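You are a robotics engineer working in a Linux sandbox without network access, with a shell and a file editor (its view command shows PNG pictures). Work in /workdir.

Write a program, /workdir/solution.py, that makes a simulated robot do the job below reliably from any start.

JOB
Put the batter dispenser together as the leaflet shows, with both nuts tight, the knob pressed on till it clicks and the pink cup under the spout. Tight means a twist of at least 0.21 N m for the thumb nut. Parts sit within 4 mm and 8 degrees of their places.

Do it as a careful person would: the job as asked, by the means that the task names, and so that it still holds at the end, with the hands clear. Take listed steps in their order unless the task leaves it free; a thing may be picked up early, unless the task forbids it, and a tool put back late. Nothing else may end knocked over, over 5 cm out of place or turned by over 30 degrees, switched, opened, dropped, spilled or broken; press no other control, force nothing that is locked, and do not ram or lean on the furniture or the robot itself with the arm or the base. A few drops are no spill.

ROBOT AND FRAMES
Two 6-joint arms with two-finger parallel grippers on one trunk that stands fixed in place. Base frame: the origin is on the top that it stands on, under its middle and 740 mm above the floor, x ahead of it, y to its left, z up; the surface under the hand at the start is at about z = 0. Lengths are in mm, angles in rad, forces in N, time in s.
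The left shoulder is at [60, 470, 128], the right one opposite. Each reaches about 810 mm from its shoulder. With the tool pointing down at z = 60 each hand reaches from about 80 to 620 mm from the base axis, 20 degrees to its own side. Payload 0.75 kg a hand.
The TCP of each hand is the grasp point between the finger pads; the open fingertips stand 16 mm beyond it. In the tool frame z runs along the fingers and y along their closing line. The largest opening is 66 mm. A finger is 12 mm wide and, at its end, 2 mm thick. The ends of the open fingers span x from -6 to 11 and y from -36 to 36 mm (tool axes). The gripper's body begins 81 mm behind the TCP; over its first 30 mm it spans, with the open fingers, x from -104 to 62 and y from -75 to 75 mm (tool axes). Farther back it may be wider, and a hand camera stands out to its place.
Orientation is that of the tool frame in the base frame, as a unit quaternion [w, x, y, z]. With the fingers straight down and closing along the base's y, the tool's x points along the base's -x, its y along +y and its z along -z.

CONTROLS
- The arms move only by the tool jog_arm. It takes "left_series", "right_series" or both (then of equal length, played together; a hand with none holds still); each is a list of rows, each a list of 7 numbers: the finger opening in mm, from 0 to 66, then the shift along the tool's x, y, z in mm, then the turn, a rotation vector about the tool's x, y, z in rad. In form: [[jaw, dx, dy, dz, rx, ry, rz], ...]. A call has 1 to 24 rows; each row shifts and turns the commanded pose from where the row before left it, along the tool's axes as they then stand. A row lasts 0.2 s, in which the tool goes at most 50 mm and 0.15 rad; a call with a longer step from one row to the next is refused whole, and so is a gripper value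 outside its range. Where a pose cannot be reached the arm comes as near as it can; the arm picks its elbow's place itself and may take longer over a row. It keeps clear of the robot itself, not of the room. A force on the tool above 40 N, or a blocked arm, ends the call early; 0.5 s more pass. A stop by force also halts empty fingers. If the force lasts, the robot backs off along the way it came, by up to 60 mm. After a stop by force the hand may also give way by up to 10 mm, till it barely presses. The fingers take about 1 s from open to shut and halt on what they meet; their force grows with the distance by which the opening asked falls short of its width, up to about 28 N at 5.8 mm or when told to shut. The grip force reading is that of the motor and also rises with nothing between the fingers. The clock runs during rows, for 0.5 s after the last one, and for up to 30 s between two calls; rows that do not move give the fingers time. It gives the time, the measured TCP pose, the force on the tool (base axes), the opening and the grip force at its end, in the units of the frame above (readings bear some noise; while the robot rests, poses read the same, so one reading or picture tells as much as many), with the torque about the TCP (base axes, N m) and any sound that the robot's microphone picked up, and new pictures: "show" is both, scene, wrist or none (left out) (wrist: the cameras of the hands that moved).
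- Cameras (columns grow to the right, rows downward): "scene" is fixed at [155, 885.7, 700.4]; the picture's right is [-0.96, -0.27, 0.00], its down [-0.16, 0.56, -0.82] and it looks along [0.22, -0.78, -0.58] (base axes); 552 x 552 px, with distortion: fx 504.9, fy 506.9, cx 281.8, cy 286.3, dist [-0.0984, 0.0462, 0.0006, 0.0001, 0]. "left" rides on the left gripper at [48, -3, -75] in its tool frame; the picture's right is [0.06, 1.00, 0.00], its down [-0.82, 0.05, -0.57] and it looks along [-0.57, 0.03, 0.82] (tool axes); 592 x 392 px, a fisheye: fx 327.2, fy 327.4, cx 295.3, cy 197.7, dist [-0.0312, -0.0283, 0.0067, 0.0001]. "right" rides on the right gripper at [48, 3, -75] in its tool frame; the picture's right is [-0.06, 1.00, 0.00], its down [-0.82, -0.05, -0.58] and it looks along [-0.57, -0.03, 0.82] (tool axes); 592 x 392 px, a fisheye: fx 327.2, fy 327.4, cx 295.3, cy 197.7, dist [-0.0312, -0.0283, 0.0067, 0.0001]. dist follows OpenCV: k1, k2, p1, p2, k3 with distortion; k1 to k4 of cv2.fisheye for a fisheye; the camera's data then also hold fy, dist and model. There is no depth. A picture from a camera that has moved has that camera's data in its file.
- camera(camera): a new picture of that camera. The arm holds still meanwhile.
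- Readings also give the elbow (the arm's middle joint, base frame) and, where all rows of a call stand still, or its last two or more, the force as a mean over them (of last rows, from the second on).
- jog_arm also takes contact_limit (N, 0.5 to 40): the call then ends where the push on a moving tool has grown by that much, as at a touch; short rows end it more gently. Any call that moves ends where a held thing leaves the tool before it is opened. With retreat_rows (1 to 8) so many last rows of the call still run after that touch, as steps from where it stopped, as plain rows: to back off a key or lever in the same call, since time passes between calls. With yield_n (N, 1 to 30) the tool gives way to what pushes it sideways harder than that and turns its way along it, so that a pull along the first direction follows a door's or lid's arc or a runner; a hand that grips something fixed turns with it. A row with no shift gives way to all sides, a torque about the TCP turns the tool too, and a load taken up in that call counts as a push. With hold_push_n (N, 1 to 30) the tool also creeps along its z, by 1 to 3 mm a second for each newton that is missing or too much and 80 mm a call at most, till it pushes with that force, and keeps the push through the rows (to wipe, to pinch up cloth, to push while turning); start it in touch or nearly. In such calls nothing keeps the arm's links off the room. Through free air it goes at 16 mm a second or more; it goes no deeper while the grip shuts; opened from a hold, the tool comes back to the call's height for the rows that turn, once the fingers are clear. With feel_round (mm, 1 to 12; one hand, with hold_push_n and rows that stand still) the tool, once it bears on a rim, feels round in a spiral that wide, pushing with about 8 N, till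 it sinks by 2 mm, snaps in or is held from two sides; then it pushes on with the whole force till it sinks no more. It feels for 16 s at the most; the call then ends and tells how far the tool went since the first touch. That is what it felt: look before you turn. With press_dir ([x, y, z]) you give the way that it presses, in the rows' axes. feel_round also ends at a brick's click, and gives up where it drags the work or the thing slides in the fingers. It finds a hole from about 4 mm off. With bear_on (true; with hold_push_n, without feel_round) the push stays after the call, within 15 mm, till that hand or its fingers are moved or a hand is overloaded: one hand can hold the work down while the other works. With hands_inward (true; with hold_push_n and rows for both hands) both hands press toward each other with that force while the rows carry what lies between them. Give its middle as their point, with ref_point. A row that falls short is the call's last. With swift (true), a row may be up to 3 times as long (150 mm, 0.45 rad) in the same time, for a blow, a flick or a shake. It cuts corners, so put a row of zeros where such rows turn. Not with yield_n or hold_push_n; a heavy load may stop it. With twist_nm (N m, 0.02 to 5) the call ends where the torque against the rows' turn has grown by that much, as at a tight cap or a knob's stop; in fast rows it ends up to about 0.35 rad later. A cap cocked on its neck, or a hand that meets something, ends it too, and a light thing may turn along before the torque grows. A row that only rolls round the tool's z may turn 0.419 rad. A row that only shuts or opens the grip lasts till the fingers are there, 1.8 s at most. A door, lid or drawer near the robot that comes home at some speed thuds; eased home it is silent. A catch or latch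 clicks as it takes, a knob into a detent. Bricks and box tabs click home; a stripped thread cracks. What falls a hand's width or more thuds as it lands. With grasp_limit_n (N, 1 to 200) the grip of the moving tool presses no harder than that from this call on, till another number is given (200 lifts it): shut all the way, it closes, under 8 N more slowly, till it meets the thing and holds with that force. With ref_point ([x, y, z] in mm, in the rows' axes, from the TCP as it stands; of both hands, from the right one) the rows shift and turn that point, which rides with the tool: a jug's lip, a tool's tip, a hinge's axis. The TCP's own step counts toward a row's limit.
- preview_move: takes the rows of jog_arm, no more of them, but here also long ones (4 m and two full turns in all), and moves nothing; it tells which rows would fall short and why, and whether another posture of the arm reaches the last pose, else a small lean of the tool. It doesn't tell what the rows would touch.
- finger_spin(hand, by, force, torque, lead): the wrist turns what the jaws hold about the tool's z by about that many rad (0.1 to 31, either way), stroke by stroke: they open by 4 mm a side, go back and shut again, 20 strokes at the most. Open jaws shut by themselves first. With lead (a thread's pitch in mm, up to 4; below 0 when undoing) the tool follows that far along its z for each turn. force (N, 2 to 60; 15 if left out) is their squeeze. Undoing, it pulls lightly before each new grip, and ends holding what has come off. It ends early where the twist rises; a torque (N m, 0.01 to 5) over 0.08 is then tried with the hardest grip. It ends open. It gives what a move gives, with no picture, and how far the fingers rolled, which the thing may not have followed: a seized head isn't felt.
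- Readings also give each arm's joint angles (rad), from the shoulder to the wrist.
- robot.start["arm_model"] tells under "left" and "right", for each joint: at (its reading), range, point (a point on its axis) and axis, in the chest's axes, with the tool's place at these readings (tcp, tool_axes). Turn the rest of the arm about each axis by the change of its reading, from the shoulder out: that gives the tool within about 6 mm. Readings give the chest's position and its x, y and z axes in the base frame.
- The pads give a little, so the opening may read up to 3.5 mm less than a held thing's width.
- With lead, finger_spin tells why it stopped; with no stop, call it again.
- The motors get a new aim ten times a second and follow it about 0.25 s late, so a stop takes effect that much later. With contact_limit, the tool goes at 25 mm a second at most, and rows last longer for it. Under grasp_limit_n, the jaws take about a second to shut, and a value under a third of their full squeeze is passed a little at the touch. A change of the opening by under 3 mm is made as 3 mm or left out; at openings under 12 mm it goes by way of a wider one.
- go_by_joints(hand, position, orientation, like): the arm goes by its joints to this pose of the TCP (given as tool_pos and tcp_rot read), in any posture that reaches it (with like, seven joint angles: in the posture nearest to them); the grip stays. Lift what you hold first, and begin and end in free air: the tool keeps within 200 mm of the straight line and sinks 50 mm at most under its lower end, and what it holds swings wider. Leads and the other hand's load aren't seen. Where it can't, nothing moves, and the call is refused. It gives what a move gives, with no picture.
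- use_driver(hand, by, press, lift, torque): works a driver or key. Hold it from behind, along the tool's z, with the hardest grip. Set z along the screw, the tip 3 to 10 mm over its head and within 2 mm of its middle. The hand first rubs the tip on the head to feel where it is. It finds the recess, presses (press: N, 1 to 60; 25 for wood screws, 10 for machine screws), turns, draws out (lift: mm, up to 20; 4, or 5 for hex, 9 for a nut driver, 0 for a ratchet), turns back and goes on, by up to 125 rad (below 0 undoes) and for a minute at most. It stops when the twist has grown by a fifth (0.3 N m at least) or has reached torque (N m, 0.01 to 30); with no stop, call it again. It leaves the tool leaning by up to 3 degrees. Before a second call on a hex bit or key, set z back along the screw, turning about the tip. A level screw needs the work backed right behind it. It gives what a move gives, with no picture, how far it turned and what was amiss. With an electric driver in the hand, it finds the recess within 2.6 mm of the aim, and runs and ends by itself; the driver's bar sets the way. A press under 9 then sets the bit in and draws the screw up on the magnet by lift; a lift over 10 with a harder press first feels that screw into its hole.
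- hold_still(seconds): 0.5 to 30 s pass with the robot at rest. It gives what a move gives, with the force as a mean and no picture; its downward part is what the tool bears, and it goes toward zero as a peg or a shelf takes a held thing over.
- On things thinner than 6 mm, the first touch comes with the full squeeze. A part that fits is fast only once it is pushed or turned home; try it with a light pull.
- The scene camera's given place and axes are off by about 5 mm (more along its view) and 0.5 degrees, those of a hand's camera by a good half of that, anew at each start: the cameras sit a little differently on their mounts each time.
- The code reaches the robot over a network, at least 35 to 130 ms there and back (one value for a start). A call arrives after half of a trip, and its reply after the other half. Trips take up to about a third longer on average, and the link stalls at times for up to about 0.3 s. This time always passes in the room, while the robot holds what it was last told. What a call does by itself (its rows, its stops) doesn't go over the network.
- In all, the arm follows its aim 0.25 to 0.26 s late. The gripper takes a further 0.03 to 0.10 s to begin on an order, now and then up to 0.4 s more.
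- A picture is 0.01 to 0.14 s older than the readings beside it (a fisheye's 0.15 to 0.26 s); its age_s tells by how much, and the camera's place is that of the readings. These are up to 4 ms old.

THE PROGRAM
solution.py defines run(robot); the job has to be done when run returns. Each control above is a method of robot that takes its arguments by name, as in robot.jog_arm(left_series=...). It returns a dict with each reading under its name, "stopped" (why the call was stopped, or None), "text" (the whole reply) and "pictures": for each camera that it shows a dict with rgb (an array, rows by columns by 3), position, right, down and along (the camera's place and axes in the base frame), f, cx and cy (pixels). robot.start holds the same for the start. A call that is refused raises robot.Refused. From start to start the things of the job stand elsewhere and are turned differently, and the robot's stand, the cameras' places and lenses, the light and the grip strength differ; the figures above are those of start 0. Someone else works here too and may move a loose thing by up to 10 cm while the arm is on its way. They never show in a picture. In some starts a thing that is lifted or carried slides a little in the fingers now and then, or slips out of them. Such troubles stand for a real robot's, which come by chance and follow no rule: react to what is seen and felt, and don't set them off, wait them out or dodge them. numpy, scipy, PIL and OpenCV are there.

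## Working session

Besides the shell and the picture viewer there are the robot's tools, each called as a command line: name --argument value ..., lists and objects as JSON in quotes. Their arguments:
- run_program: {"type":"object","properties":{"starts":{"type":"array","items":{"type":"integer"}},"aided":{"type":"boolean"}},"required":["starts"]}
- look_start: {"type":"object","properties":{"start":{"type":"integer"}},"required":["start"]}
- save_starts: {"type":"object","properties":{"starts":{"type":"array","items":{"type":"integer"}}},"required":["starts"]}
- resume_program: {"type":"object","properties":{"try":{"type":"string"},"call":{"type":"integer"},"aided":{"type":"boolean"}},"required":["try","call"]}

Start 0 reads:
time_s: 0.0
left_tool_pos: [338.4, 106.2, 245.6]
left_tcp_rot: [-0.003, 0.001, 1.0, 0.005]
left_wrist_force: [-1.1, 0.3, -0.2]
left_ft_torque: [0.0, 0.02, 0.01]
left_opening: 66.0
left_grip_force: 0.1
left_joint angles: [0.918, 0.382, 0.0, 0.983, 0.0, 1.789, 0.916]
left_elbow: [161.0, 337.0, 384.1]
right_tool_pos: [328.8, -132.4, 246.7]
right_tcp_rot: [-0.003, -0.001, 1.0, -0.005]
right_wrist_force: [1.0, -0.2, 0.4]
right_ft_torque: [0.05, -0.02, -0.01]
right_opening: 66.0
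right_grip_force: 0.1
right_joint angles: [0.899, 0.269, 0.0, 1.152, -0.002, 1.733, 0.897]
right_elbow: [145.1, -363.0, 401.1]
chest position: [-0.1, 0.1, 127.7]
chest axes: [[1.0, 0.0004, 0.0], [-0.0004, 1.0, 0.0], [0.0, 0.0, 1.0]]
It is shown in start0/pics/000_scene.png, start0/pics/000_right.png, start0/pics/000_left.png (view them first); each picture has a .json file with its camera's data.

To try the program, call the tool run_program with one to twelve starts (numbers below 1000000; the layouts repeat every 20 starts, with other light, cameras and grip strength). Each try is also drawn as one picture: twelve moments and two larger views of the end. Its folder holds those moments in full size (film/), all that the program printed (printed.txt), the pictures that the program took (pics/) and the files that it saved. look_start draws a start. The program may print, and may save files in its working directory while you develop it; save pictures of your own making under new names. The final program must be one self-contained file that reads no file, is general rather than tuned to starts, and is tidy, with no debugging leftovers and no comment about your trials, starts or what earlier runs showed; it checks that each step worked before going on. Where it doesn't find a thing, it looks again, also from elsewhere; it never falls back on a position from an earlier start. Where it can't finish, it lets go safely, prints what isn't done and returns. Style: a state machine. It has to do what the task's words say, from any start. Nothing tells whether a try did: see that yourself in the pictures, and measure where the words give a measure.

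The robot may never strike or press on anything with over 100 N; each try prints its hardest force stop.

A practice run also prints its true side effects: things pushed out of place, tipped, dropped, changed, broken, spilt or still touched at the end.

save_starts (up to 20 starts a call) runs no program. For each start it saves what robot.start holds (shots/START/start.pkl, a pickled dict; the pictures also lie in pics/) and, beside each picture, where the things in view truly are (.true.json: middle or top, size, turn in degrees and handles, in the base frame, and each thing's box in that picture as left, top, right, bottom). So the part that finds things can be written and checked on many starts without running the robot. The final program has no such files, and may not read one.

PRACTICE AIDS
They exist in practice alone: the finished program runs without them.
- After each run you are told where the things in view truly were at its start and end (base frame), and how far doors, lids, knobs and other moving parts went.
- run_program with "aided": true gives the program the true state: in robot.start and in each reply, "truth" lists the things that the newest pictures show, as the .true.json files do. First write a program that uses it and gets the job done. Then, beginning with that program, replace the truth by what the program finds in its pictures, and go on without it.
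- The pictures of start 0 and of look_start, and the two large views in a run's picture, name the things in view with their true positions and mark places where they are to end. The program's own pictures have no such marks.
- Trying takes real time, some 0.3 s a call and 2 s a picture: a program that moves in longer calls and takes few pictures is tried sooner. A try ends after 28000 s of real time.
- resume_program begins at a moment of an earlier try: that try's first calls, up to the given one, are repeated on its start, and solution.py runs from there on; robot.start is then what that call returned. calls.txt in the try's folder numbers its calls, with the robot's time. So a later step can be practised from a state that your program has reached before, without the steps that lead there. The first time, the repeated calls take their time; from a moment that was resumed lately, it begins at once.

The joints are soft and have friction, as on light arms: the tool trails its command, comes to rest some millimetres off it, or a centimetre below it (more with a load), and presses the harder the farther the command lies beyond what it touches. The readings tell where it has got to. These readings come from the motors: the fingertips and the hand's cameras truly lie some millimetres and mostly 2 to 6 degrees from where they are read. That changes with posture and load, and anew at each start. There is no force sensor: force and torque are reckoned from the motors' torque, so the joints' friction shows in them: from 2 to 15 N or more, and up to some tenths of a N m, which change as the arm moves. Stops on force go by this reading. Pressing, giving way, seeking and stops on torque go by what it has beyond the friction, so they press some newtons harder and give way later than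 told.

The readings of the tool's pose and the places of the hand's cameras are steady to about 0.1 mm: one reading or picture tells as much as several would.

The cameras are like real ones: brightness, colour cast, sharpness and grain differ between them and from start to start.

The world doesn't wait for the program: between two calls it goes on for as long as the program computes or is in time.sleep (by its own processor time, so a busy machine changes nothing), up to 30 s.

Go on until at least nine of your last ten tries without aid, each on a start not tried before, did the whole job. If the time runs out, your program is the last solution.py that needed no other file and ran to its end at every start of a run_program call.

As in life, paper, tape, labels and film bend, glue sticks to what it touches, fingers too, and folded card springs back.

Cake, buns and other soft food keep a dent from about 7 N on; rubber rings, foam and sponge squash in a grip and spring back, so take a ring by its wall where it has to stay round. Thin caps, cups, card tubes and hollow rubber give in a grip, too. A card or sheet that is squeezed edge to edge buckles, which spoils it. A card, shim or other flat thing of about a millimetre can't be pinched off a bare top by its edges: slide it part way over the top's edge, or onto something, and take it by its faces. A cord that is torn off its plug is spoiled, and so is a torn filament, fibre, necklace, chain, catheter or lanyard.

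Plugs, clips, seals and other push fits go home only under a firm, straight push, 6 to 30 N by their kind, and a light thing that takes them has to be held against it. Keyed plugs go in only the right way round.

```bash
cd /workdir; ls -laR . | head -50; for f in start0/pics/*.json; do echo $f; cat $f; echo; done; nproc; free -g; python3 -V; pip list 2>/dev/null
```

```text
.:
total 16
drwxr-xr-x  4 agent agent 4096 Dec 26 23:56 .
drwxr-xr-x 22 root  root  4096 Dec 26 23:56 ..
drwxr-xr-x  2 agent agent 4096 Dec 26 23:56 pics
drwxr-xr-x  3 agent agent 4096 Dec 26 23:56 start0

./pics:
total 8
drwxr-xr-x 2 agent agent 4096 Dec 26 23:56 .
drwxr-xr-x 4 agent agent 4096 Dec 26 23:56 ..

./start0:
total 12
drwxr-xr-x 3 agent agent 4096 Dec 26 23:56 .
drwxr-xr-x 4 agent agent 4096 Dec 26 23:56 ..
drwxr-xr-x 2 agent agent 4096 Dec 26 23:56 pics

./start0/pics:
total 1052
drwxr-xr-x 2 agent agent   4096 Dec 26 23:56 .
drwxr-xr-x 3 agent agent   4096 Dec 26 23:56 ..
-rw-r--r-- 1 agent agent    270 Jan  1  1970 000_left.json
-rw-r--r-- 1 agent agent 316247 Jan  1  1970 000_left.png
-rw-r--r-- 1 agent agent    274 Jan  1  1970 000_right.json
-rw-r--r-- 1 agent agent 294675 Jan  1  1970 000_right.png
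-rw-r--r-- 1 agent agent    273 Jan  1  1970 000_scene.json
-rw-r--r-- 1 agent agent 438902 Jan  1  1970 000_scene.png
start0/pics/000_left.json
{"position": [291.1, 102.5, 321.2], "right": [-0.0591, 0.9982, 0.0103], "down": [0.821, 0.0428, 0.5693], "along": [0.5679, 0.0421, -0.822], "f": 327.2, "cx": 295.3, "cy": 197.7, "fy": 327.4, "dist": [-0.0312, -0.0283, 0.0067, 0.0001], "model": "fisheye", "age_s": 0.244}
start0/pics/000_right.json
{"position": [281.8, -128.2, 322.0], "right": [0.0573, 0.9983, -0.0107], "down": [0.8195, -0.0409, 0.5717], "along": [0.5703, -0.0416, -0.8205], "f": 327.2, "cx": 295.3, "cy": 197.7, "fy": 327.4, "dist": [-0.0312, -0.0283, 0.0067, 0.0001], "model": "fisheye", "age_s": 0.22}
start0/pics/000_scene.json
{"position": [155.0, 885.7, 700.4], "right": [-0.9619, -0.2734, 0.0], "down": [-0.1581, 0.5563, -0.8158], "along": [0.2231, -0.7847, -0.5783], "f": 504.9, "cx": 281.8, "cy": 286.3, "fy": 506.9, "dist": [-0.0984, 0.0462, 0.0006, 0.0001, 0], "model": "radial", "age_s": 0.07}
2
               total        used        free      shared  buff/cache   available
Mem:               3           0           3           0           0           3
Swap:              0           0           0
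Python 3.13.15
```

View /workdir/start0/pics/000_scene.png

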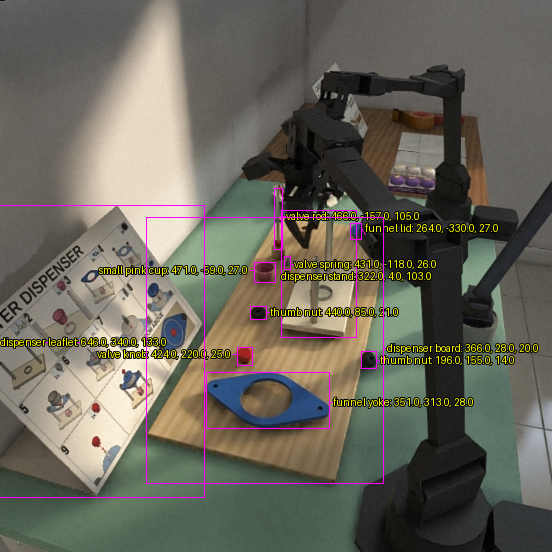

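View /workdir/start0/pics/000_right.png

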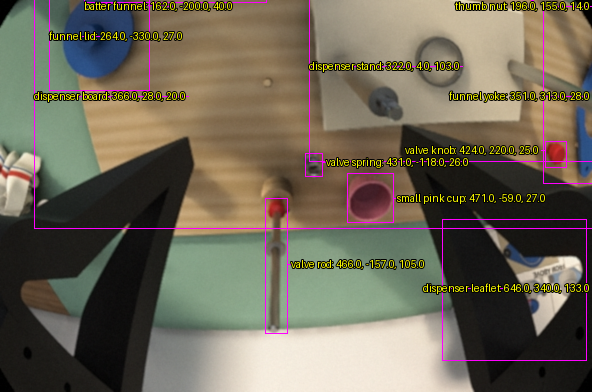

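View /workdir/start0/pics/000_left.png

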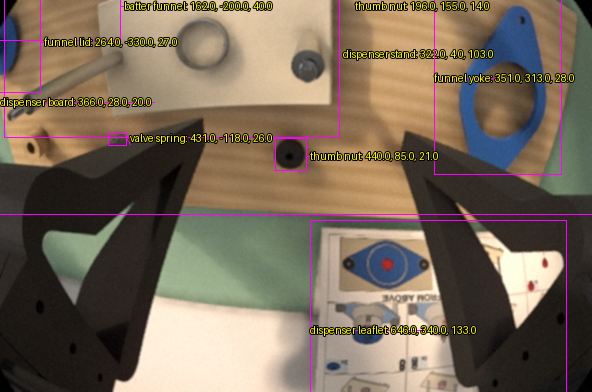

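save_starts --starts '[0,1,2,3,4,5,6,7,8,9,10,11,12,13,14,15,16,17,18,19]'

```text
shots/0: start.pkl, pics/000_scene.true.json, pics/000_right.true.json, pics/000_left.true.json
shots/1: start.pkl, pics/000_scene.true.json, pics/000_right.true.json, pics/000_left.true.json
shots/2: start.pkl, pics/000_scene.true.json, pics/000_right.true.json, pics/000_left.true.json
shots/3: start.pkl, pics/000_scene.true.json, pics/000_right.true.json, pics/000_left.true.json
shots/4: start.pkl, pics/000_scene.true.json, pics/000_right.true.json, pics/000_left.true.json
shots/5: start.pkl, pics/000_scene.true.json, pics/000_right.true.json, pics/000_left.true.json
shots/6: start.pkl, pics/000_scene.true.json, pics/000_right.true.json, pics/000_left.true.json
shots/7: start.pkl, pics/000_scene.true.json, pics/000_right.true.json, pics/000_left.true.json
shots/8: start.pkl, pics/000_scene.true.json, pics/000_right.true.json, pics/000_left.true.json
shots/9: start.pkl, pics/000_scene.true.json, pics/000_right.true.json, pics/000_left.true.json
shots/10: start.pkl, pics/000_scene.true.json, pics/000_right.true.json, pics/000_left.true.json
shots/11: start.pkl, pics/000_scene.true.json, pics/000_right.true.json, pics/000_left.true.json
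shots/12: start.pkl, pics/000_scene.true.json, pics/000_right.true.json, pics/000_left.true.json
shots/13: start.pkl, pics/000_scene.true.json, pics/000_right.true.json, pics/000_left.true.json
shots/14: start.pkl, pics/000_scene.true.json, pics/000_right.true.json, pics/000_left.true.json
shots/15: start.pkl, pics/000_scene.true.json, pics/000_right.true.json, pics/000_left.true.json
shots/16: start.pkl, pics/000_scene.true.json, pics/000_right.true.json, pics/000_left.true.json
shots/17: start.pkl, pics/000_scene.true.json, pics/000_right.true.json, pics/000_left.true.json
shots/18: start.pkl, pics/000_scene.true.json, pics/000_right.true.json, pics/000_left.true.json
shots/19: start.pkl, pics/000_scene.true.json, pics/000_right.true.json, pics/000_left.true.json
```

```bash
cd /workdir; ls -R shots | head -40; for f in shots/0/pics/*true.json; do echo $f; cat $f; echo; done; python3 -c "
import pickle
d=pickle.load(open('shots/0/start.pkl','rb'))
for k,v in d.items():
    if k=='pictures':
        for c,p in v.items(): print(c,{a:(b if a!='rgb' else b.shape) for a,b in p.items()})
    else: print(k,':',v)
"; python3 -c "
import numpy,scipy,cv2,PIL
print(numpy.__version__,scipy.__version__,cv2.__version__,PIL.__version__)
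try:
    import matplotlib; print(matplotlib.__version__)
except Exception as e: print(e)
"
```

```text
shots:
0
1
10
11
12
13
14
15
16
17
18
19
2
3
4
5
6
7
8
9

shots/0:
pics
start.pkl

shots/0/pics:
000_left.json
000_left.png
000_left.true.json
000_right.json
000_right.png
000_right.true.json
000_scene.json
000_scene.png
000_scene.true.json

shots/1:
pics
start.pkl
shots/0/pics/000_left.true.json
{"time_s": 0.0, "things": [{"name": "dispenser stand", "centre": [322.0, 4.0, 103.0], "size": [230.0, 130.0, 181.0], "yaw": 93.0, "tilt": 0, "foot_top_z": [12.0, 193.0], "box": [4, -31, 339, 137]}, {"name": "small pink cup", "centre": [471.0, -59.0, 27.0], "size": [48.0, 48.0, 30.0], "yaw": 132.0, "tilt": 0, "foot_top_z": [12.0, 42.0]}, {"name": "funnel yoke", "centre": [351.0, 313.0, 28.0], "size": [222.0, 120.0, 8.0], "yaw": 0.0, "tilt": 0, "foot_top_z": [24.0, 32.0], "box": [434, -22, 561, 174]}, {"name": "batter funnel", "centre": [162.0, -200.0, 40.0], "size": [100.0, 100.0, 135.0], "yaw": -90.0, "tilt": 73, "foot_top_z": [-31.0, 111.0], "box": [-22, -113, 120, 40]}, {"name": "valve rod", "centre": [466.0, -157.0, 105.0], "size": [18.0, 18.0, 186.0], "yaw": -90.0, "tilt": 0, "foot_top_z": [12.0, 198.0]}, {"name": "valve spring", "centre": [431.0, -118.0, 26.0], "size": [15.0, 16.0, 28.0], "yaw": 123.0, "tilt": 0, "foot_top_z": [12.0, 40.0], "box": [108, 133, 126, 145]}, {"name": "funnel lid", "centre": [264.0, -330.0, 27.0], "size": [93.0, 93.0, 30.0], "yaw": -40.0, "tilt": 0, "foot_top_z": [12.0, 42.0], "box": [-29, -9, 40, 92]}, {"name": "thumb nut", "centre": [196.0, 155.0, 14.0], "size": [31.0, 31.0, 17.0], "yaw": 111.0, "tilt": 48, "foot_top_z": [-8.0, 35.0], "box": [355, -87, 399, -59]}, {"name": "thumb nut", "centre": [440.0, 85.0, 21.0], "size": [31.0, 31.0, 17.0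], "yaw": 120.0, "tilt": 0, "foot_top_z": [12.0, 29.0], "box": [275, 138, 306, 170]}, {"name": "valve knob", "centre": [424.0, 220.0, 25.0], "size": [30.0, 30.0, 25.0], "yaw": -105.0, "tilt": 0, "foot_top_z": [12.0, 37.0]}, {"name": "dispenser board", "centre": [366.0, 28.0, 20.0], "size": [800.0, 320.0, 40.0], "yaw": -90.0, "tilt": 0, "foot_top_z": [0.0, 40.0], "box": [-43, -4, 611, 214]}, {"name": "dispenser leaflet", "centre": [646.0, 340.0, 133.0], "size": [420.0, 193.0, 265.0], "yaw": -89.0, "tilt": 0, "foot_top_z": [0.0, 265.0], "box": [310, 220, 566, 439]}]}
shots/0/pics/000_right.true.json
{"time_s": 0.0, "things": [{"name": "dispenser stand", "centre": [322.0, 4.0, 103.0], "size": [230.0, 130.0, 181.0], "yaw": 93.0, "tilt": 0, "foot_top_z": [12.0, 193.0], "box": [309, -30, 623, 161]}, {"name": "small pink cup", "centre": [471.0, -59.0, 27.0], "size": [48.0, 48.0, 30.0], "yaw": 132.0, "tilt": 0, "foot_top_z": [12.0, 42.0], "box": [347, 173, 393, 222]}, {"name": "funnel yoke", "centre": [351.0, 313.0, 28.0], "size": [222.0, 120.0, 8.0], "yaw": 0.0, "tilt": 0, "foot_top_z": [24.0, 32.0], "box": [543, 6, 632, 183]}, {"name": "batter funnel", "centre": [162.0, -200.0, 40.0], "size": [100.0, 100.0, 135.0], "yaw": -90.0, "tilt": 73, "foot_top_z": [-31.0, 111.0], "box": [84, -146, 266, 2]}, {"name": "valve rod", "centre": [466.0, -157.0, 105.0], "size": [18.0, 18.0, 186.0], "yaw": -90.0, "tilt": 0, "foot_top_z": [12.0, 198.0], "box": [265, 198, 287, 333]}, {"name": "valve spring", "centre": [431.0, -118.0, 26.0], "size": [15.0, 16.0, 28.0], "yaw": 123.0, "tilt": 0, "foot_top_z": [12.0, 40.0], "box": [305, 153, 322, 176]}, {"name": "funnel lid", "centre": [264.0, -330.0, 27.0], "size": [93.0, 93.0, 30.0], "yaw": -40.0, "tilt": 0, "foot_top_z": [12.0, 42.0], "box": [49, -22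, 149, 90]}, {"name": "thumb nut", "centre": [196.0, 155.0, 14.0], "size": [31.0, 31.0, 17.0], "yaw": 111.0, "tilt": 48, "foot_top_z": [-8.0, 35.0], "box": [515, -40, 552, -4]}, {"name": "thumb nut", "centre": [440.0, 85.0, 21.0], "size": [31.0, 31.0, 17.0], "yaw": 120.0, "tilt": 0, "foot_top_z": [12.0, 29.0]}, {"name": "valve knob", "centre": [424.0, 220.0, 25.0], "size": [30.0, 30.0, 25.0], "yaw": -105.0, "tilt": 0, "foot_top_z": [12.0, 37.0], "box": [545, 141, 566, 167]}, {"name": "dispenser board", "centre": [366.0, 28.0, 20.0], "size": [800.0, 320.0, 40.0], "yaw": -90.0, "tilt": 0, "foot_top_z": [0.0, 40.0], "box": [34, -31, 639, 228]}, {"name": "dispenser leaflet", "centre": [646.0, 340.0, 133.0], "size": [420.0, 193.0, 265.0], "yaw": -89.0, "tilt": 0, "foot_top_z": [0.0, 265.0], "box": [442, 219, 586, 360]}]}
shots/0/pics/000_scene.true.json
{"time_s": 0.0, "things": [{"name": "dispenser stand", "centre": [322.0, 4.0, 103.0], "size": [230.0, 130.0, 181.0], "yaw": 93.0, "tilt": 0, "foot_top_z": [12.0, 193.0], "box": [281, 210, 356, 337]}, {"name": "small pink cup", "centre": [471.0, -59.0, 27.0], "size": [48.0, 48.0, 30.0], "yaw": 132.0, "tilt": 0, "foot_top_z": [12.0, 42.0], "box": [254, 262, 275, 282]}, {"name": "funnel yoke", "centre": [351.0, 313.0, 28.0], "size": [222.0, 120.0, 8.0], "yaw": 0.0, "tilt": 0, "foot_top_z": [24.0, 32.0], "box": [206, 372, 329, 428]}, {"name": "batter funnel", "centre": [162.0, -200.0, 40.0], "size": [100.0, 100.0, 135.0], "yaw": -90.0, "tilt": 73, "foot_top_z": [-31.0, 111.0]}, {"name": "valve rod", "centre": [466.0, -157.0, 105.0], "size": [18.0, 18.0, 186.0], "yaw": -90.0, "tilt": 0, "foot_top_z": [12.0, 198.0], "box": [274, 188, 282, 249]}, {"name": "valve spring", "centre": [431.0, -118.0, 26.0], "size": [15.0, 16.0, 28.0], "yaw":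 123.0, "tilt": 0, "foot_top_z": [12.0, 40.0], "box": [284, 256, 290, 269]}, {"name": "funnel lid", "centre": [264.0, -330.0, 27.0], "size": [93.0, 93.0, 30.0], "yaw": -40.0, "tilt": 0, "foot_top_z": [12.0, 42.0], "box": [350, 223, 361, 239]}, {"name": "thumb nut", "centre": [196.0, 155.0, 14.0], "size": [31.0, 31.0, 17.0], "yaw": 111.0, "tilt": 48, "foot_top_z": [-8.0, 35.0], "box": [361, 351, 376, 368]}, {"name": "thumb nut", "centre": [440.0, 85.0, 21.0], "size": [31.0, 31.0, 17.0], "yaw": 120.0, "tilt": 0, "foot_top_z": [12.0, 29.0], "box": [250, 306, 266, 319]}, {"name": "valve knob", "centre": [424.0, 220.0, 25.0], "size": [30.0, 30.0, 25.0], "yaw": -105.0, "tilt": 0, "foot_top_z": [12.0, 37.0], "box": [237, 347, 252, 365]}, {"name": "dispenser board", "centre": [366.0, 28.0, 20.0], "size": [800.0, 320.0, 40.0], "yaw": -90.0, "tilt": 0, "foot_top_z": [0.0, 40.0], "box": [146, 217, 383, 483]}, {"name": "dispenser leaflet", "centre": [646.0, 340.0, 133.0], "size": [420.0, 193.0, 265.0], "yaw": -89.0, "tilt": 0, "foot_top_z": [0.0, 265.0], "box": [-8, 205, 204, 497]}]}
stopped : None
text : time_s: 0.0
left_tool_pos: [338.4, 106.2, 245.6]
left_tcp_rot: [-0.003, 0.001, 1.0, 0.005]
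left_wrist_force: [-1.1, 0.3, -0.2]
left_ft_torque: [0.0, 0.02, 0.01]
left_opening: 66.0
left_grip_force: 0.1
left_joint angles: [0.918, 0.382, 0.0, 0.983, 0.0, 1.789, 0.916]
left_elbow: [161.0, 337.0, 384.1]
right_tool_pos: [328.8, -132.4, 246.7]
right_tcp_rot: [-0.003, -0.001, 1.0, -0.005]
right_wrist_force: [1.0, -0.2, 0.4]
right_ft_torque: [0.05, -0.02, -0.01]
right_opening: 66.0
right_grip_force: 0.1
right_joint angles: [0.899, 0.269, 0.0, 1.152, -0.002, 1.733, 0.897]
right_elbow: [145.1, -363.0, 401.1]
chest position: [-0.1, 0.1, 127.7]
chest axes: [[1.0, 0.0004, 0.0], [-0.0004, 1.0, 0.0], [0.0, 0.0, 1.0]]
time_s : 0.0
left_tool_pos : [338.4, 106.2, 245.6]
left_tcp_rot : [-0.003, 0.001, 1.0, 0.005]
left_wrist_force : [-1.1, 0.3, -0.2]
left_ft_torque : [0.0, 0.02, 0.01]
left_opening : 66.0
left_grip_force : 0.1
left_joint angles : [0.918, 0.382, 0.0, 0.983, 0.0, 1.789, 0.916]
left_elbow : [161.0, 337.0, 384.1]
right_tool_pos : [328.8, -132.4, 246.7]
right_tcp_rot : [-0.003, -0.001, 1.0, -0.005]
right_wrist_force : [1.0, -0.2, 0.4]
right_ft_torque : [0.05, -0.02, -0.01]
right_opening : 66.0
right_grip_force : 0.1
right_joint angles : [0.899, 0.269, 0.0, 1.152, -0.002, 1.733, 0.897]
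right_elbow : [145.1, -363.0, 401.1]
chest position : [-0.1, 0.1, 127.7]
chest axes : [[1.0, 0.0004, 0.0], [-0.0004, 1.0, 0.0], [0.0, 0.0, 1.0]]
scene {'position': array([155. , 885.7, 700.4]), 'right': array([-0.9619, -0.2734,  0.    ]), 'down': array([-0.1581,  0.5563, -0.8158]), 'along': array([ 0.2231, -0.7847, -0.5783]), 'f': 504.9, 'cx': 281.8, 'cy': 286.3, 'fy': 506.9, 'dist': array([-0.0984,  0.0462,  0.0006,  0.0001,  0.    ]), 'model': 'radial', 'age_s': 0.07, 'rgb': (552, 552, 3)}
right {'position': array([ 281.8, -128.2,  322. ]), 'right': array([ 0.0573,  0.9983, -0.0107]), 'down': array([ 0.8195, -0.0409,  0.5717]), 'along': array([ 0.5703, -0.0416, -0.8205]), 'f': 327.2, 'cx': 295.3, 'cy': 197.7, 'fy': 327.4, 'dist': array([-0.0312, -0.0283,  0.0067,  0.0001]), 'model': 'fisheye', 'age_s': 0.22, 'rgb': (392, 592, 3)}
left {'position': array([291.1, 102.5, 321.2]), 'right': array([-0.0591,  0.9982,  0.0103]), 'down': array([0.821 , 0.0428, 0.5693]), 'along': array([ 0.5679,  0.0421, -0.822 ]), 'f': 327.2, 'cx': 295.3, 'cy': 197.7, 'fy': 327.4, 'dist': array([-0.0312, -0.0283,  0.0067,  0.0001]), 'model': 'fisheye', 'age_s': 0.244, 'rgb': (392, 592, 3)}
arm_model : {'left': {'at': [0.91769, 0.38223, 0.0, 0.98349, 0.00035, 1.78844, 0.91543], 'range': [[-3.05433, 3.05433], [-1.81514, 1.22173], [0.0, 0.0], [0.03491, 3.10669], [-3.05433, 3.05433], [-1.8326, 2.19911], [-3.05433, 3.05433]], 'point': [[60.0, 470.0, -48.0], [60.0, 470.0, 0.0], [60.0, 470.0, 0.0], [161.6, 337.2, 256.2], [280.6, 181.7, 296.9], [340.1, 104.0, 317.3], [339.2, 105.0, 212.5]], 'axis': [[0.0, 0.0, -1.0], [0.7942, 0.6077, 0.0], [0.0, 0.0, 0.0], [0.7942, 0.6077, 0.0], [-0.5949, 0.7775, -0.2037], [0.7942, 0.6076, -0.0003], [0.0079, -0.0098, 0.9999]], 'slides': [False, False, False, False, False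, False, False], 'tcp': [338.6, 105.9, 117.5], 'tool_axes': [[-1.0, 0.0014, 0.0071], [0.0015, 1.0, 0.0098], [-0.0071, 0.0098, -0.9999]]}, 'right': {'at': [0.89954, 0.26913, 0.0, 1.15139, -0.00244, 1.73259, 0.89658], 'range': [[-3.05433, 3.05433], [-1.81514, 1.22173], [0.0, 0.0], [0.03491, 3.10669], [-3.05433, 3.05433], [-1.8326, 2.19911], [-3.05433, 3.05433]], 'point': [[60.0, -470.0, -48.0], [60.0, -470.0, 0.0], [60.0, -470.0, 0.0], [145.3, -362.6, 273.4], [268.3, -207.8, 303.4], [329.8, -130.3, 318.3], [329.2, -131.4, 213.6]], 'axis': [[0.0, 0.0, 1.0], [-0.783, 0.622, 0.0], [0.0, 0.0, 0.0], [-0.783, 0.622, 0.0], [0.615, 0.7742, 0.1498], [-0.7828, 0.6223, -0.0025], [-0.0052, -0.0105, -0.9999]], 'slides': [False, False, False, False, False, False, False], 'tcp': [328.8, -132.4, 118.6], 'tool_axes': [[-1.0, -0.0017, 0.0044], [-0.0018, 0.9999, -0.0105], [-0.0044, -0.0105, -0.9999]]}}
2.3.5 1.16.1 4.12.0 12.3.0
No module named 'matplotlib'
```

```bash
cd /workdir; mkdir -p dev view; cat > dev/montage.py <<'E'
import sys,cv2,numpy as np
def montage(ims,cols,scale=1,labels=None):
    ims=[cv2.resize(i,None,fx=scale,fy=scale,interpolation=cv2.INTER_CUBIC if scale>1 else cv2.INTER_AREA) for i in ims]
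    h=max(i.shape[0] for i in ims);w=max(i.shape[1] for i in ims)
    rows=(len(ims)+cols-1)//cols
    out=np.zeros((rows*h,cols*w,3),np.uint8)
    for k,i in enumerate(ims):
        r,c=divmod(k,cols); out[r*h:r*h+i.shape[0],c*w:c*w+i.shape[1]]=i
        if labels: cv2.putText(out,str(labels[k]),(c*w+3,r*h+15),0,0.5,(0,255,255),1)
    return out
if __name__=='__main__':
    out=sys.argv[1];cols=int(sys.argv[2]);sc=float(sys.argv[3]);fs=sys.argv[4:]
    cv2.imwrite(out,montage([cv2.imread(f) for f in fs],cols,sc,[f.replace('/pics','').replace('.png','')[-22:] for f in fs]))
E
python3 dev/montage.py view/a.png 3 1 shots/{0,1,2,3,4,5}/pics/000_scene.png
python3 - <<'E'
import json,glob
for s in range(20):
    d=json.load(open(f'/workdir/shots/{s}/pics/000_scene.true.json'))
    print('start',s)
    for t in d['things']:
        print('   %-18s'%t['name'],t['centre'],t['size'],t['yaw'],t['tilt'],t['foot_top_z'], {k:v for k,v in t.items() if k not in('name','centre','size','yaw','tilt','foot_top_z','box')})
    if s>=5: break
E
```

```text
start 0
   dispenser stand    [322.0, 4.0, 103.0] [230.0, 130.0, 181.0] 93.0 0 [12.0, 193.0] {}
   small pink cup     [471.0, -59.0, 27.0] [48.0, 48.0, 30.0] 132.0 0 [12.0, 42.0] {}
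   funnel yoke        [351.0, 313.0, 28.0] [222.0, 120.0, 8.0] 0.0 0 [24.0, 32.0] {}
   batter funnel      [162.0, -200.0, 40.0] [100.0, 100.0, 135.0] -90.0 73 [-31.0, 111.0] {}
   valve rod          [466.0, -157.0, 105.0] [18.0, 18.0, 186.0] -90.0 0 [12.0, 198.0] {}
   valve spring       [431.0, -118.0, 26.0] [15.0, 16.0, 28.0] 123.0 0 [12.0, 40.0] {}
   funnel lid         [264.0, -330.0, 27.0] [93.0, 93.0, 30.0] -40.0 0 [12.0, 42.0] {}
   thumb nut          [196.0, 155.0, 14.0] [31.0, 31.0, 17.0] 111.0 48 [-8.0, 35.0] {}
   thumb nut          [440.0, 85.0, 21.0] [31.0, 31.0, 17.0] 120.0 0 [12.0, 29.0] {}
   valve knob         [424.0, 220.0, 25.0] [30.0, 30.0, 25.0] -105.0 0 [12.0, 37.0] {}
   dispenser board    [366.0, 28.0, 20.0] [800.0, 320.0, 40.0] -90.0 0 [0.0, 40.0] {}
   dispenser leaflet  [646.0, 340.0, 133.0] [420.0, 193.0, 265.0] -89.0 0 [0.0, 265.0] {}
start 1
   dispenser stand    [523.0, -98.0, 97.0] [230.0, 130.0, 181.0] -2.0 4 [-1.0, 194.0] {}
   small pink cup     [243.0, -313.0, 27.0] [48.0, 48.0, 30.0] 55.0 0 [12.0, 42.0] {}
   funnel yoke        [351.0, 213.0, 28.0] [222.0, 120.0, 8.0] 0.0 0 [24.0, 32.0] {}
   batter funnel      [486.0, -364.0, 80.0] [100.0, 100.0, 135.0] 130.0 0 [12.0, 147.0] {}
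   valve rod          [466.0, -257.0, 105.0] [18.0, 18.0, 186.0] -90.0 0 [12.0, 198.0] {}
   valve spring       [339.0, -93.0, 26.0] [15.0, 16.0, 28.0] 66.0 0 [12.0, 40.0] {}
   funnel lid         [256.0, -132.0, 27.0] [93.0, 93.0, 30.0] -94.0 0 [12.0, 42.0] {}
   thumb nut          [163.0, -16.0, 9.0] [31.0, 31.0, 17.0] -113.0 0 [0.0, 17.0] {}
   thumb nut          [431.0, 7.0, 21.0] [31.0, 31.0, 17.0] 170.0 0 [12.0, 29.0] {}
   valve knob         [307.0, 104.0, 25.0] [30.0, 30.0, 25.0] 103.0 0 [12.0, 37.0] {}
   dispenser board    [366.0, -72.0, 20.0] [800.0, 320.0, 40.0] -90.0 0 [0.0, 40.0] {}
   dispenser leaflet  [638.0, 228.0, 133.0] [420.0, 193.0, 265.0] -90.0 0 [0.0, 265.0] {}
start 2
   dispenser stand    [282.0, 102.0, 97.0] [230.0, 130.0, 181.0] 178.0 4 [-1.0, 194.0] {}
   small pink cup     [256.0, -97.0, 27.0] [48.0, 48.0, 30.0] -90.0 0 [12.0, 42.0] {}
   funnel yoke        [351.0, 363.0, 28.0] [222.0, 120.0, 8.0] 0.0 0 [24.0, 32.0] {}
   batter funnel      [489.0, -233.0, 80.0] [100.0, 100.0, 135.0] 127.0 0 [12.0, 147.0] {}
   valve rod          [466.0, -107.0, 105.0] [18.0, 18.0, 186.0] -90.0 0 [12.0, 198.0] {}
   valve spring       [517.0, -117.0, 26.0] [15.0, 16.0, 28.0] 20.0 0 [12.0, 40.0] {}
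   funnel lid         [344.0, -223.0, 27.0] [93.0, 93.0, 30.0] 115.0 0 [12.0, 42.0] {}
   thumb nut          [236.0, 259.0, 21.0] [31.0, 31.0, 17.0] 111.0 0 [12.0, 29.0] {}
   thumb nut          [501.0, 245.0, 21.0] [31.0, 31.0, 17.0] -72.0 0 [12.0, 29.0] {}
   valve knob         [476.0, 157.0, 25.0] [30.0, 30.0, 25.0] 36.0 0 [12.0, 37.0] {}
   dispenser board    [366.0, 78.0, 20.0] [800.0, 320.0, 40.0] -90.0 0 [0.0, 40.0] {}
   dispenser leaflet  [638.0, 378.0, 133.0] [420.0, 193.0, 265.0] -90.0 0 [0.0, 265.0] {}
start 3
   dispenser stand    [381.0, 67.0, 103.0] [230.0, 130.0, 181.0] -18.0 0 [12.0, 193.0] {}
   small pink cup     [392.0, -125.0, 27.0] [48.0, 48.0, 30.0] 101.0 0 [12.0, 42.0] {}
   funnel yoke        [351.0, 313.0, 28.0] [222.0, 120.0, 8.0] 0.0 0 [24.0, 32.0] {}
   batter funnel      [508.0, -285.0, 80.0] [100.0, 100.0, 135.0] -105.0 0 [12.0, 147.0] {}
   valve rod          [466.0, -157.0, 105.0] [18.0, 18.0, 186.0] -90.0 0 [12.0, 198.0] {}
   valve spring       [325.0, -186.0, 26.0] [15.0, 16.0, 28.0] -38.0 0 [12.0, 40.0] {}
   funnel lid         [239.0, -280.0, 27.0] [93.0, 93.0, 30.0] -175.0 0 [12.0, 42.0] {}
   thumb nut          [196.0, 218.0, 14.0] [31.0, 31.0, 17.0] 70.0 49 [-8.0, 36.0] {}
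   thumb nut          [345.0, 202.0, 21.0] [31.0, 31.0, 17.0] 46.0 0 [12.0, 29.0] {}
   valve knob         [468.0, 203.0, 25.0] [30.0, 30.0, 25.0] -109.0 0 [12.0, 37.0] {}
   dispenser board    [366.0, 28.0, 20.0] [800.0, 320.0, 40.0] -90.0 0 [0.0, 40.0] {}
   dispenser leaflet  [645.0, 324.0, 133.0] [420.0, 193.0, 265.0] -89.0 0 [0.0, 265.0] {}
start 4
   dispenser stand    [458.0, 41.0, 103.0] [230.0, 130.0, 181.0] -92.0 0 [12.0, 193.0] {}
   small pink cup     [333.0, -25.0, 27.0] [48.0, 48.0, 30.0] -166.0 0 [12.0, 42.0] {}
   funnel yoke        [350.0, 313.0, 28.0] [222.0, 120.0, 8.0] 0.0 0 [24.0, 32.0] {}
   batter funnel      [465.0, -296.0, 80.0] [100.0, 100.0, 135.0] -17.0 0 [12.0, 147.0] {}
   valve rod          [464.0, -158.0, 105.0] [18.0, 18.0, 186.0] -90.0 0 [12.0, 198.0] {}
   valve spring       [361.0, -211.0, 26.0] [15.0, 16.0, 28.0] 32.0 0 [12.0, 40.0] {}
   funnel lid         [198.0, -172.0, 26.0] [93.0, 93.0, 30.0] -10.0 17 [-4.0, 56.0] {}
   thumb nut          [210.0, 215.0, 21.0] [31.0, 31.0, 17.0] -122.0 0 [12.0, 29.0] {}
   thumb nut          [375.0, 213.0, 21.0] [31.0, 31.0, 17.0] -105.0 0 [12.0, 29.0] {}
   valve knob         [318.0, 128.0, 25.0] [30.0, 30.0, 25.0] 10.0 0 [12.0, 37.0] {}
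   dispenser board    [365.0, 28.0, 20.0] [800.0, 320.0, 40.0] -90.0 0 [0.0, 40.0] {}
   dispenser leaflet  [638.0, 328.0, 133.0] [420.0, 193.0, 265.0] -90.0 0 [0.0, 265.0] {}
start 5
   dispenser stand    [281.0, -22.0, 103.0] [230.0, 130.0, 181.0] -90.0 0 [12.0, 193.0] {}
   small pink cup     [125.0, -137.0, 22.0] [48.0, 48.0, 30.0] 85.0 78 [-12.0, 55.0] {}
   funnel yoke        [301.0, 263.0, 28.0] [222.0, 120.0, 8.0] 0.0 0 [24.0, 32.0] {}
   batter funnel      [312.0, -357.0, 80.0] [100.0, 100.0, 135.0] -180.0 0 [12.0, 147.0] {}
   valve rod          [416.0, -207.0, 105.0] [18.0, 18.0, 186.0] -90.0 0 [12.0, 198.0] {}
   valve spring       [376.0, -137.0, 26.0] [15.0, 16.0, 28.0] 73.0 0 [12.0, 40.0] {}
   funnel lid         [150.0, -262.0, 26.0] [93.0, 93.0, 30.0] 22.0 17 [-6.0, 58.0] {}
   thumb nut          [144.0, 69.0, 11.0] [31.0, 31.0, 17.0] 102.0 25 [-3.0, 26.0] {}
   thumb nut          [413.0, 28.0, 21.0] [31.0, 31.0, 17.0] -93.0 0 [12.0, 29.0] {}
   valve knob         [456.0, 83.0, 25.0] [30.0, 30.0, 25.0] 18.0 0 [12.0, 37.0] {}
   dispenser board    [316.0, -22.0, 20.0] [800.0, 320.0, 40.0] -90.0 0 [0.0, 40.0] {}
   dispenser leaflet  [599.0, 275.0, 133.0] [420.0, 193.0, 265.0] -90.0 0 [0.0, 265.0] {}Traceback (most recent call last):
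  File "<stdin>", line 6, in <module>
KeyError: 'size'
```

View /workdir/view/a.png

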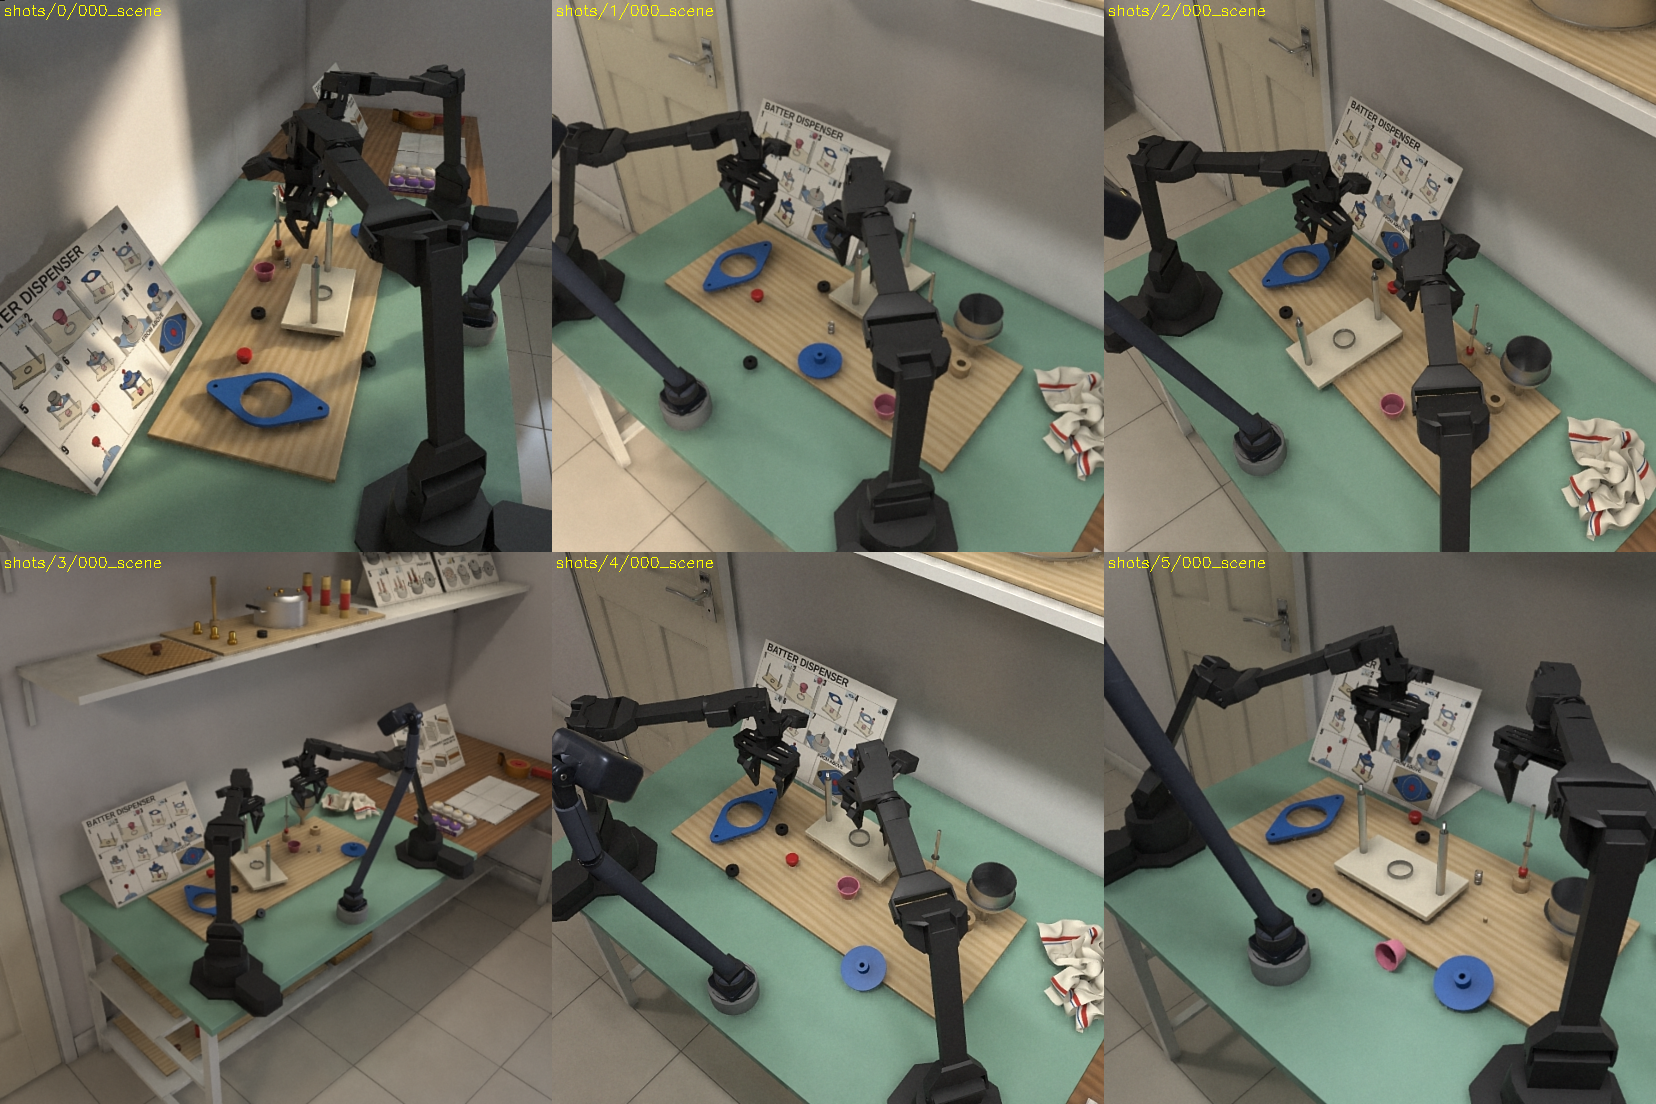

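```bash
cd /workdir; python3 dev/montage.py view/a.png 3 1 shots/{6,7,8,9,10,11,12,13,14}/pics/000_scene.png;python3 dev/montage.py view/b.png 3 1 shots/{15,16,17,18,19}/pics/000_scene.png
python3 - <<'E'
import json,glob
T={}
for s in range(20):
    th={}
    for c in ('scene','left','right'):
        d=json.load(open(f'/workdir/shots/{s}/pics/000_{c}.true.json'))
        n=0
        for t in d['things']:
            nm=t['name']
            if 'size' not in t: 
                if c=='scene': print(s,t)
                continue
            th[(nm,tuple(t['centre']))]=t
    T[s]=th
names=sorted({k[0] for th in T.values() for k in th})
for n in names:
    print(n)
    print('  '+' | '.join('%d: %s y%d t%d'%(s,','.join('%d'%v for v in t['centre']),t['yaw'],t['tilt']) for s in T for k,t in T[s].items() if k[0]==n))
E
```

```text
5 {'name': 'steamer cloth', 'centre': [422.0, -585.0, 27.0], 'corners': [[307.0, -623.0, 2.0], [485.0, -651.0, 5.0], [534.0, -551.0, 38.0], [450.0, -447.0, 47.0]], 'top_z': 81.0, 'own_corners': [[345.0, -532.0, 3.0], [311.0, -637.0, 2.0], [456.0, -657.0, 0.0], [450.0, -447.0, 47.0]], 'lies_open': 0.25, 'box': [550, 370, 574, 453]}
batter funnel
  0: 162,-200,40 y-90 t73 | 1: 486,-364,80 y130 t0 | 2: 489,-233,80 y127 t0 | 3: 508,-285,80 y-105 t0 | 4: 465,-296,80 y-17 t0 | 5: 312,-357,80 y-180 t0 | 6: 431,-323,80 y96 t0 | 7: 369,-257,80 y-160 t0 | 8: 448,-314,80 y-140 t0 | 9: 486,-358,80 y158 t0 | 10: 589,5,36 y-98 t66 | 11: 417,-310,80 y-23 t0 | 12: 428,-303,80 y-132 t0 | 13: 389,-397,80 y-106 t0 | 14: 450,-338,80 y-39 t0 | 15: 354,-384,80 y-177 t0 | 16: 470,-262,80 y-164 t0 | 17: 438,-344,80 y-73 t0 | 18: 483,-72,80 y0 t0 | 19: 427,-331,80 y93 t0
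dispenser board
  0: 366,28,20 y-90 t0 | 1: 366,-72,20 y-90 t0 | 2: 366,78,20 y-90 t0 | 3: 366,28,20 y-90 t0 | 4: 365,28,20 y-90 t0 | 5: 316,-22,20 y-90 t0 | 6: 366,28,20 y-90 t0 | 7: 366,28,20 y-90 t0 | 8: 366,28,20 y-90 t0 | 9: 366,-72,20 y-90 t0 | 10: 366,28,20 y-90 t0 | 11: 366,28,20 y-90 t0 | 12: 366,28,20 y-90 t0 | 13: 358,-59,20 y-91 t0 | 14: 316,-22,20 y-90 t0 | 15: 316,-22,20 y-90 t0 | 16: 366,28,20 y-90 t0 | 17: 366,-72,20 y-90 t0 | 18: 366,-22,20 y-90 t0 | 19: 366,28,20 y-90 t0
dispenser leaflet
  0: 646,340,133 y-89 t0 | 1: 638,228,133 y-90 t0 | 2: 638,378,133 y-90 t0 | 3: 645,324,133 y-89 t0 | 4: 638,328,133 y-90 t0 | 5: 599,275,133 y-90 t0 | 7: 647,343,133 y-91 t0 | 8: 644,342,133 y-91 t0 | 9: 638,228,133 y-90 t0 | 10: 642,323,133 y-90 t0 | 11: 643,325,133 y-91 t0 | 12: 638,328,133 y-90 t0 | 13: 650,280,133 y-90 t0 | 14: 594,285,133 y-89 t0 | 15: 588,278,133 y-90 t0 | 16: 638,328,133 y-90 t0 | 17: 646,218,133 y-90 t0 | 18: 638,278,133 y-90 t0 | 19: 638,328,133 y-90 t0
dispenser stand
  0: 322,4,103 y93 t0 | 1: 523,-98,97 y-2 t4 | 2: 282,102,97 y178 t4 | 3: 381,67,103 y-18 t0 | 4: 458,41,103 y-92 t0 | 5: 281,-22,103 y-90 t0 | 6: 319,50,103 y12 t0 | 7: 240,15,97 y10 t4 | 8: 495,11,97 y-174 t4 | 9: 265,-103,97 y-174 t4 | 10: 241,48,103 y-96 t0 | 11: 283,-18,103 y-102 t0 | 12: 510,-16,97 y2 t4 | 13: 463,-128,97 y4 t4 | 14: 281,-22,103 y-90 t0 | 15: 223,-9,103 y134 t0 | 16: 377,-48,103 y-178 t0 | 17: 362,-125,103 y178 t0 | 18: 262,-13,103 y-40 t0 | 19: 530,-47,97 y170 t4
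funnel lid
  0: 264,-330,27 y-40 t0 | 1: 256,-132,27 y-94 t0 | 2: 344,-223,27 y115 t0 | 3: 239,-280,27 y-175 t0 | 4: 198,-172,26 y-10 t17 | 5: 150,-262,26 y22 t17 | 6: 220,-314,27 y121 t0 | 7: 219,-272,27 y-123 t0 | 8: 235,-292,27 y116 t0 | 9: 254,-260,27 y135 t0 | 10: 473,-318,27 y-75 t0 | 11: 215,-322,27 y-14 t0 | 12: 207,-298,27 y-169 t0 | 13: 198,-226,27 y-48 t0 | 14: 229,-250,27 y28 t0 | 15: 228,-340,27 y8 t0 | 16: 262,-321,27 y88 t0 | 17: 269,-340,27 y-77 t0 | 18: 344,-326,27 y70 t0 | 19: 227,-301,27 y-1 t0
funnel yoke
  0: 351,313,28 y0 t0 | 1: 351,213,28 y0 t0 | 2: 351,363,28 y0 t0 | 3: 351,313,28 y0 t0 | 4: 350,313,28 y0 t0 | 5: 301,263,28 y0 t0 | 6: 351,313,28 y0 t0 | 7: 351,313,28 y0 t0 | 8: 351,313,28 y0 t0 | 9: 351,213,28 y0 t0 | 10: 351,313,28 y0 t0 | 11: 351,313,28 y0 t0 | 12: 351,313,28 y0 t0 | 13: 348,226,28 y-1 t0 | 14: 301,263,28 y0 t0 | 15: 301,263,28 y0 t0 | 16: 351,313,28 y0 t0 | 17: 351,213,28 y0 t0 | 18: 351,263,28 y0 t0 | 19: 351,313,28 y0 t0
small pink cup
  0: 471,-59,27 y132 t0 | 1: 243,-313,27 y55 t0 | 2: 256,-97,27 y-90 t0 | 3: 392,-125,27 y101 t0 | 4: 333,-25,27 y-166 t0 | 5: 125,-137,22 y85 t78 | 6: 303,-168,27 y78 t0 | 7: 478,-55,27 y84 t0 | 8: 258,-24,27 y142 t0 | 9: 453,-51,27 y-68 t0 | 10: 406,-175,27 y171 t0 | 11: 210,-192,27 y66 t0 | 12: 212,-40,27 y-7 t0 | 13: 254,-56,27 y-25 t0 | 14: 408,-90,27 y-168 t0 | 15: 246,-208,27 y59 t0 | 16: 207,-163,27 y22 t0 | 17: 191,-64,21 y-123 t27 | 18: 397,-186,27 y64 t0 | 19: 228,-172,27 y-166 t0
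thumb nut
  0: 196,155,14 y111 t48 | 0: 440,85,21 y120 t0 | 1: 163,-16,9 y-113 t0 | 1: 431,7,21 y170 t0 | 2: 236,259,21 y111 t0 | 2: 501,245,21 y-72 t0 | 3: 196,218,14 y70 t49 | 3: 345,202,21 y46 t0 | 4: 210,215,21 y-122 t0 | 4: 375,213,21 y-105 t0 | 5: 144,69,11 y102 t25 | 5: 413,28,21 y-93 t0 | 6: 164,225,9 y115 t0 | 6: 435,213,21 y11 t0 | 7: 208,206,21 y63 t0 | 7: 448,88,21 y-99 t0 | 8: 220,148,21 y-166 t0 | 8: 411,217,21 y-155 t0 | 9: 158,114,9 y-156 t0 | 9: 361,8,21 y57 t0 | 10: 197,216,14 y69 t50 | 10: 404,126,21 y124 t0 | 11: 179,180,9 y-87 t0 | 11: 443,93,21 y144 t0 | 12: 179,251,9 y105 t0 | 12: 278,200,21 y45 t0 | 13: 186,207,15 y3 t90 | 13: 354,106,21 y-55 t0 | 14: 119,159,9 y144 t0 | 14: 396,153,21 y5 t0 | 15: 118,199,9 y12 t0 | 15: 352,172,21 y-169 t0 | 16: 232,86,21 y-140 t0 | 16: 493,255,21 y-86 t0 | 17: 176,70,9 y-179 t0 | 17: 508,58,21 y10 t0 | 18: 192,167,11 y-161 t20 | 18: 409,147,21 y-167 t0 | 19: 254,117,21 y122 t0 | 19: 497,244,21 y90 t0
valve knob
  0: 424,220,25 y-105 t0 | 1: 307,104,25 y103 t0 | 2: 476,157,25 y36 t0 | 3: 468,203,25 y-109 t0 | 4: 318,128,25 y10 t0 | 5: 456,83,25 y18 t0 | 6: 509,201,25 y94 t0 | 7: 589,80,13 y121 t180 | 8: 361,121,25 y-29 t0 | 9: 386,95,25 y-18 t0 | 10: 459,196,25 y-115 t0 | 11: 301,208,25 y144 t0 | 12: 503,248,25 y54 t0 | 13: 481,81,25 y-46 t0 | 14: 349,146,25 y-170 t0 | 15: 386,102,25 y93 t0 | 16: 455,146,25 y31 t0 | 17: 325,111,25 y-161 t0 | 18: 490,145,25 y-78 t0 | 19: 366,220,25 y19 t0
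valve rod
  0: 466,-157,105 y-90 t0 | 1: 466,-257,105 y-90 t0 | 2: 466,-107,105 y-90 t0 | 3: 466,-157,105 y-90 t0 | 4: 464,-158,105 y-90 t0 | 5: 416,-207,105 y-90 t0 | 6: 466,-157,105 y-90 t0 | 7: 466,-157,105 y-90 t0 | 8: 466,-157,105 y-90 t0 | 9: 466,-257,105 y-90 t0 | 10: 466,-157,105 y-90 t0 | 11: 466,-157,105 y-90 t0 | 12: 466,-157,105 y-90 t0 | 13: 455,-246,105 y-91 t0 | 14: 416,-207,105 y-90 t0 | 15: 416,-207,105 y-90 t0 | 16: 466,-157,105 y-90 t0 | 17: 466,-257,105 y-90 t0 | 18: 466,-207,105 y-90 t0 | 19: 466,-157,105 y-90 t0
valve spring
  0: 431,-118,26 y123 t0 | 1: 339,-93,26 y66 t0 | 2: 517,-117,26 y20 t0 | 3: 325,-186,26 y-38 t0 | 4: 361,-211,26 y32 t0 | 5: 376,-137,26 y73 t0 | 6: 232,-98,26 y164 t0 | 7: 229,-162,26 y-19 t0 | 8: 198,-200,14 y-50 t0 | 9: 438,-194,26 y-12 t0 | 10: 346,50,26 y-52 t0 | 11: 541,25,7 y-91 t90 | 12: 300,-347,26 y-26 t0 | 13: 499,-273,26 y-164 t0 | 14: 411,16,26 y103 t0 | 15: 394,-105,26 y43 t0 | 16: 536,-133,14 y-39 t0 | 17: 505,-177,26 y99 t0 | 18: 497,-176,26 y-114 t0 | 19: 391,-251,26 y21 t0
```

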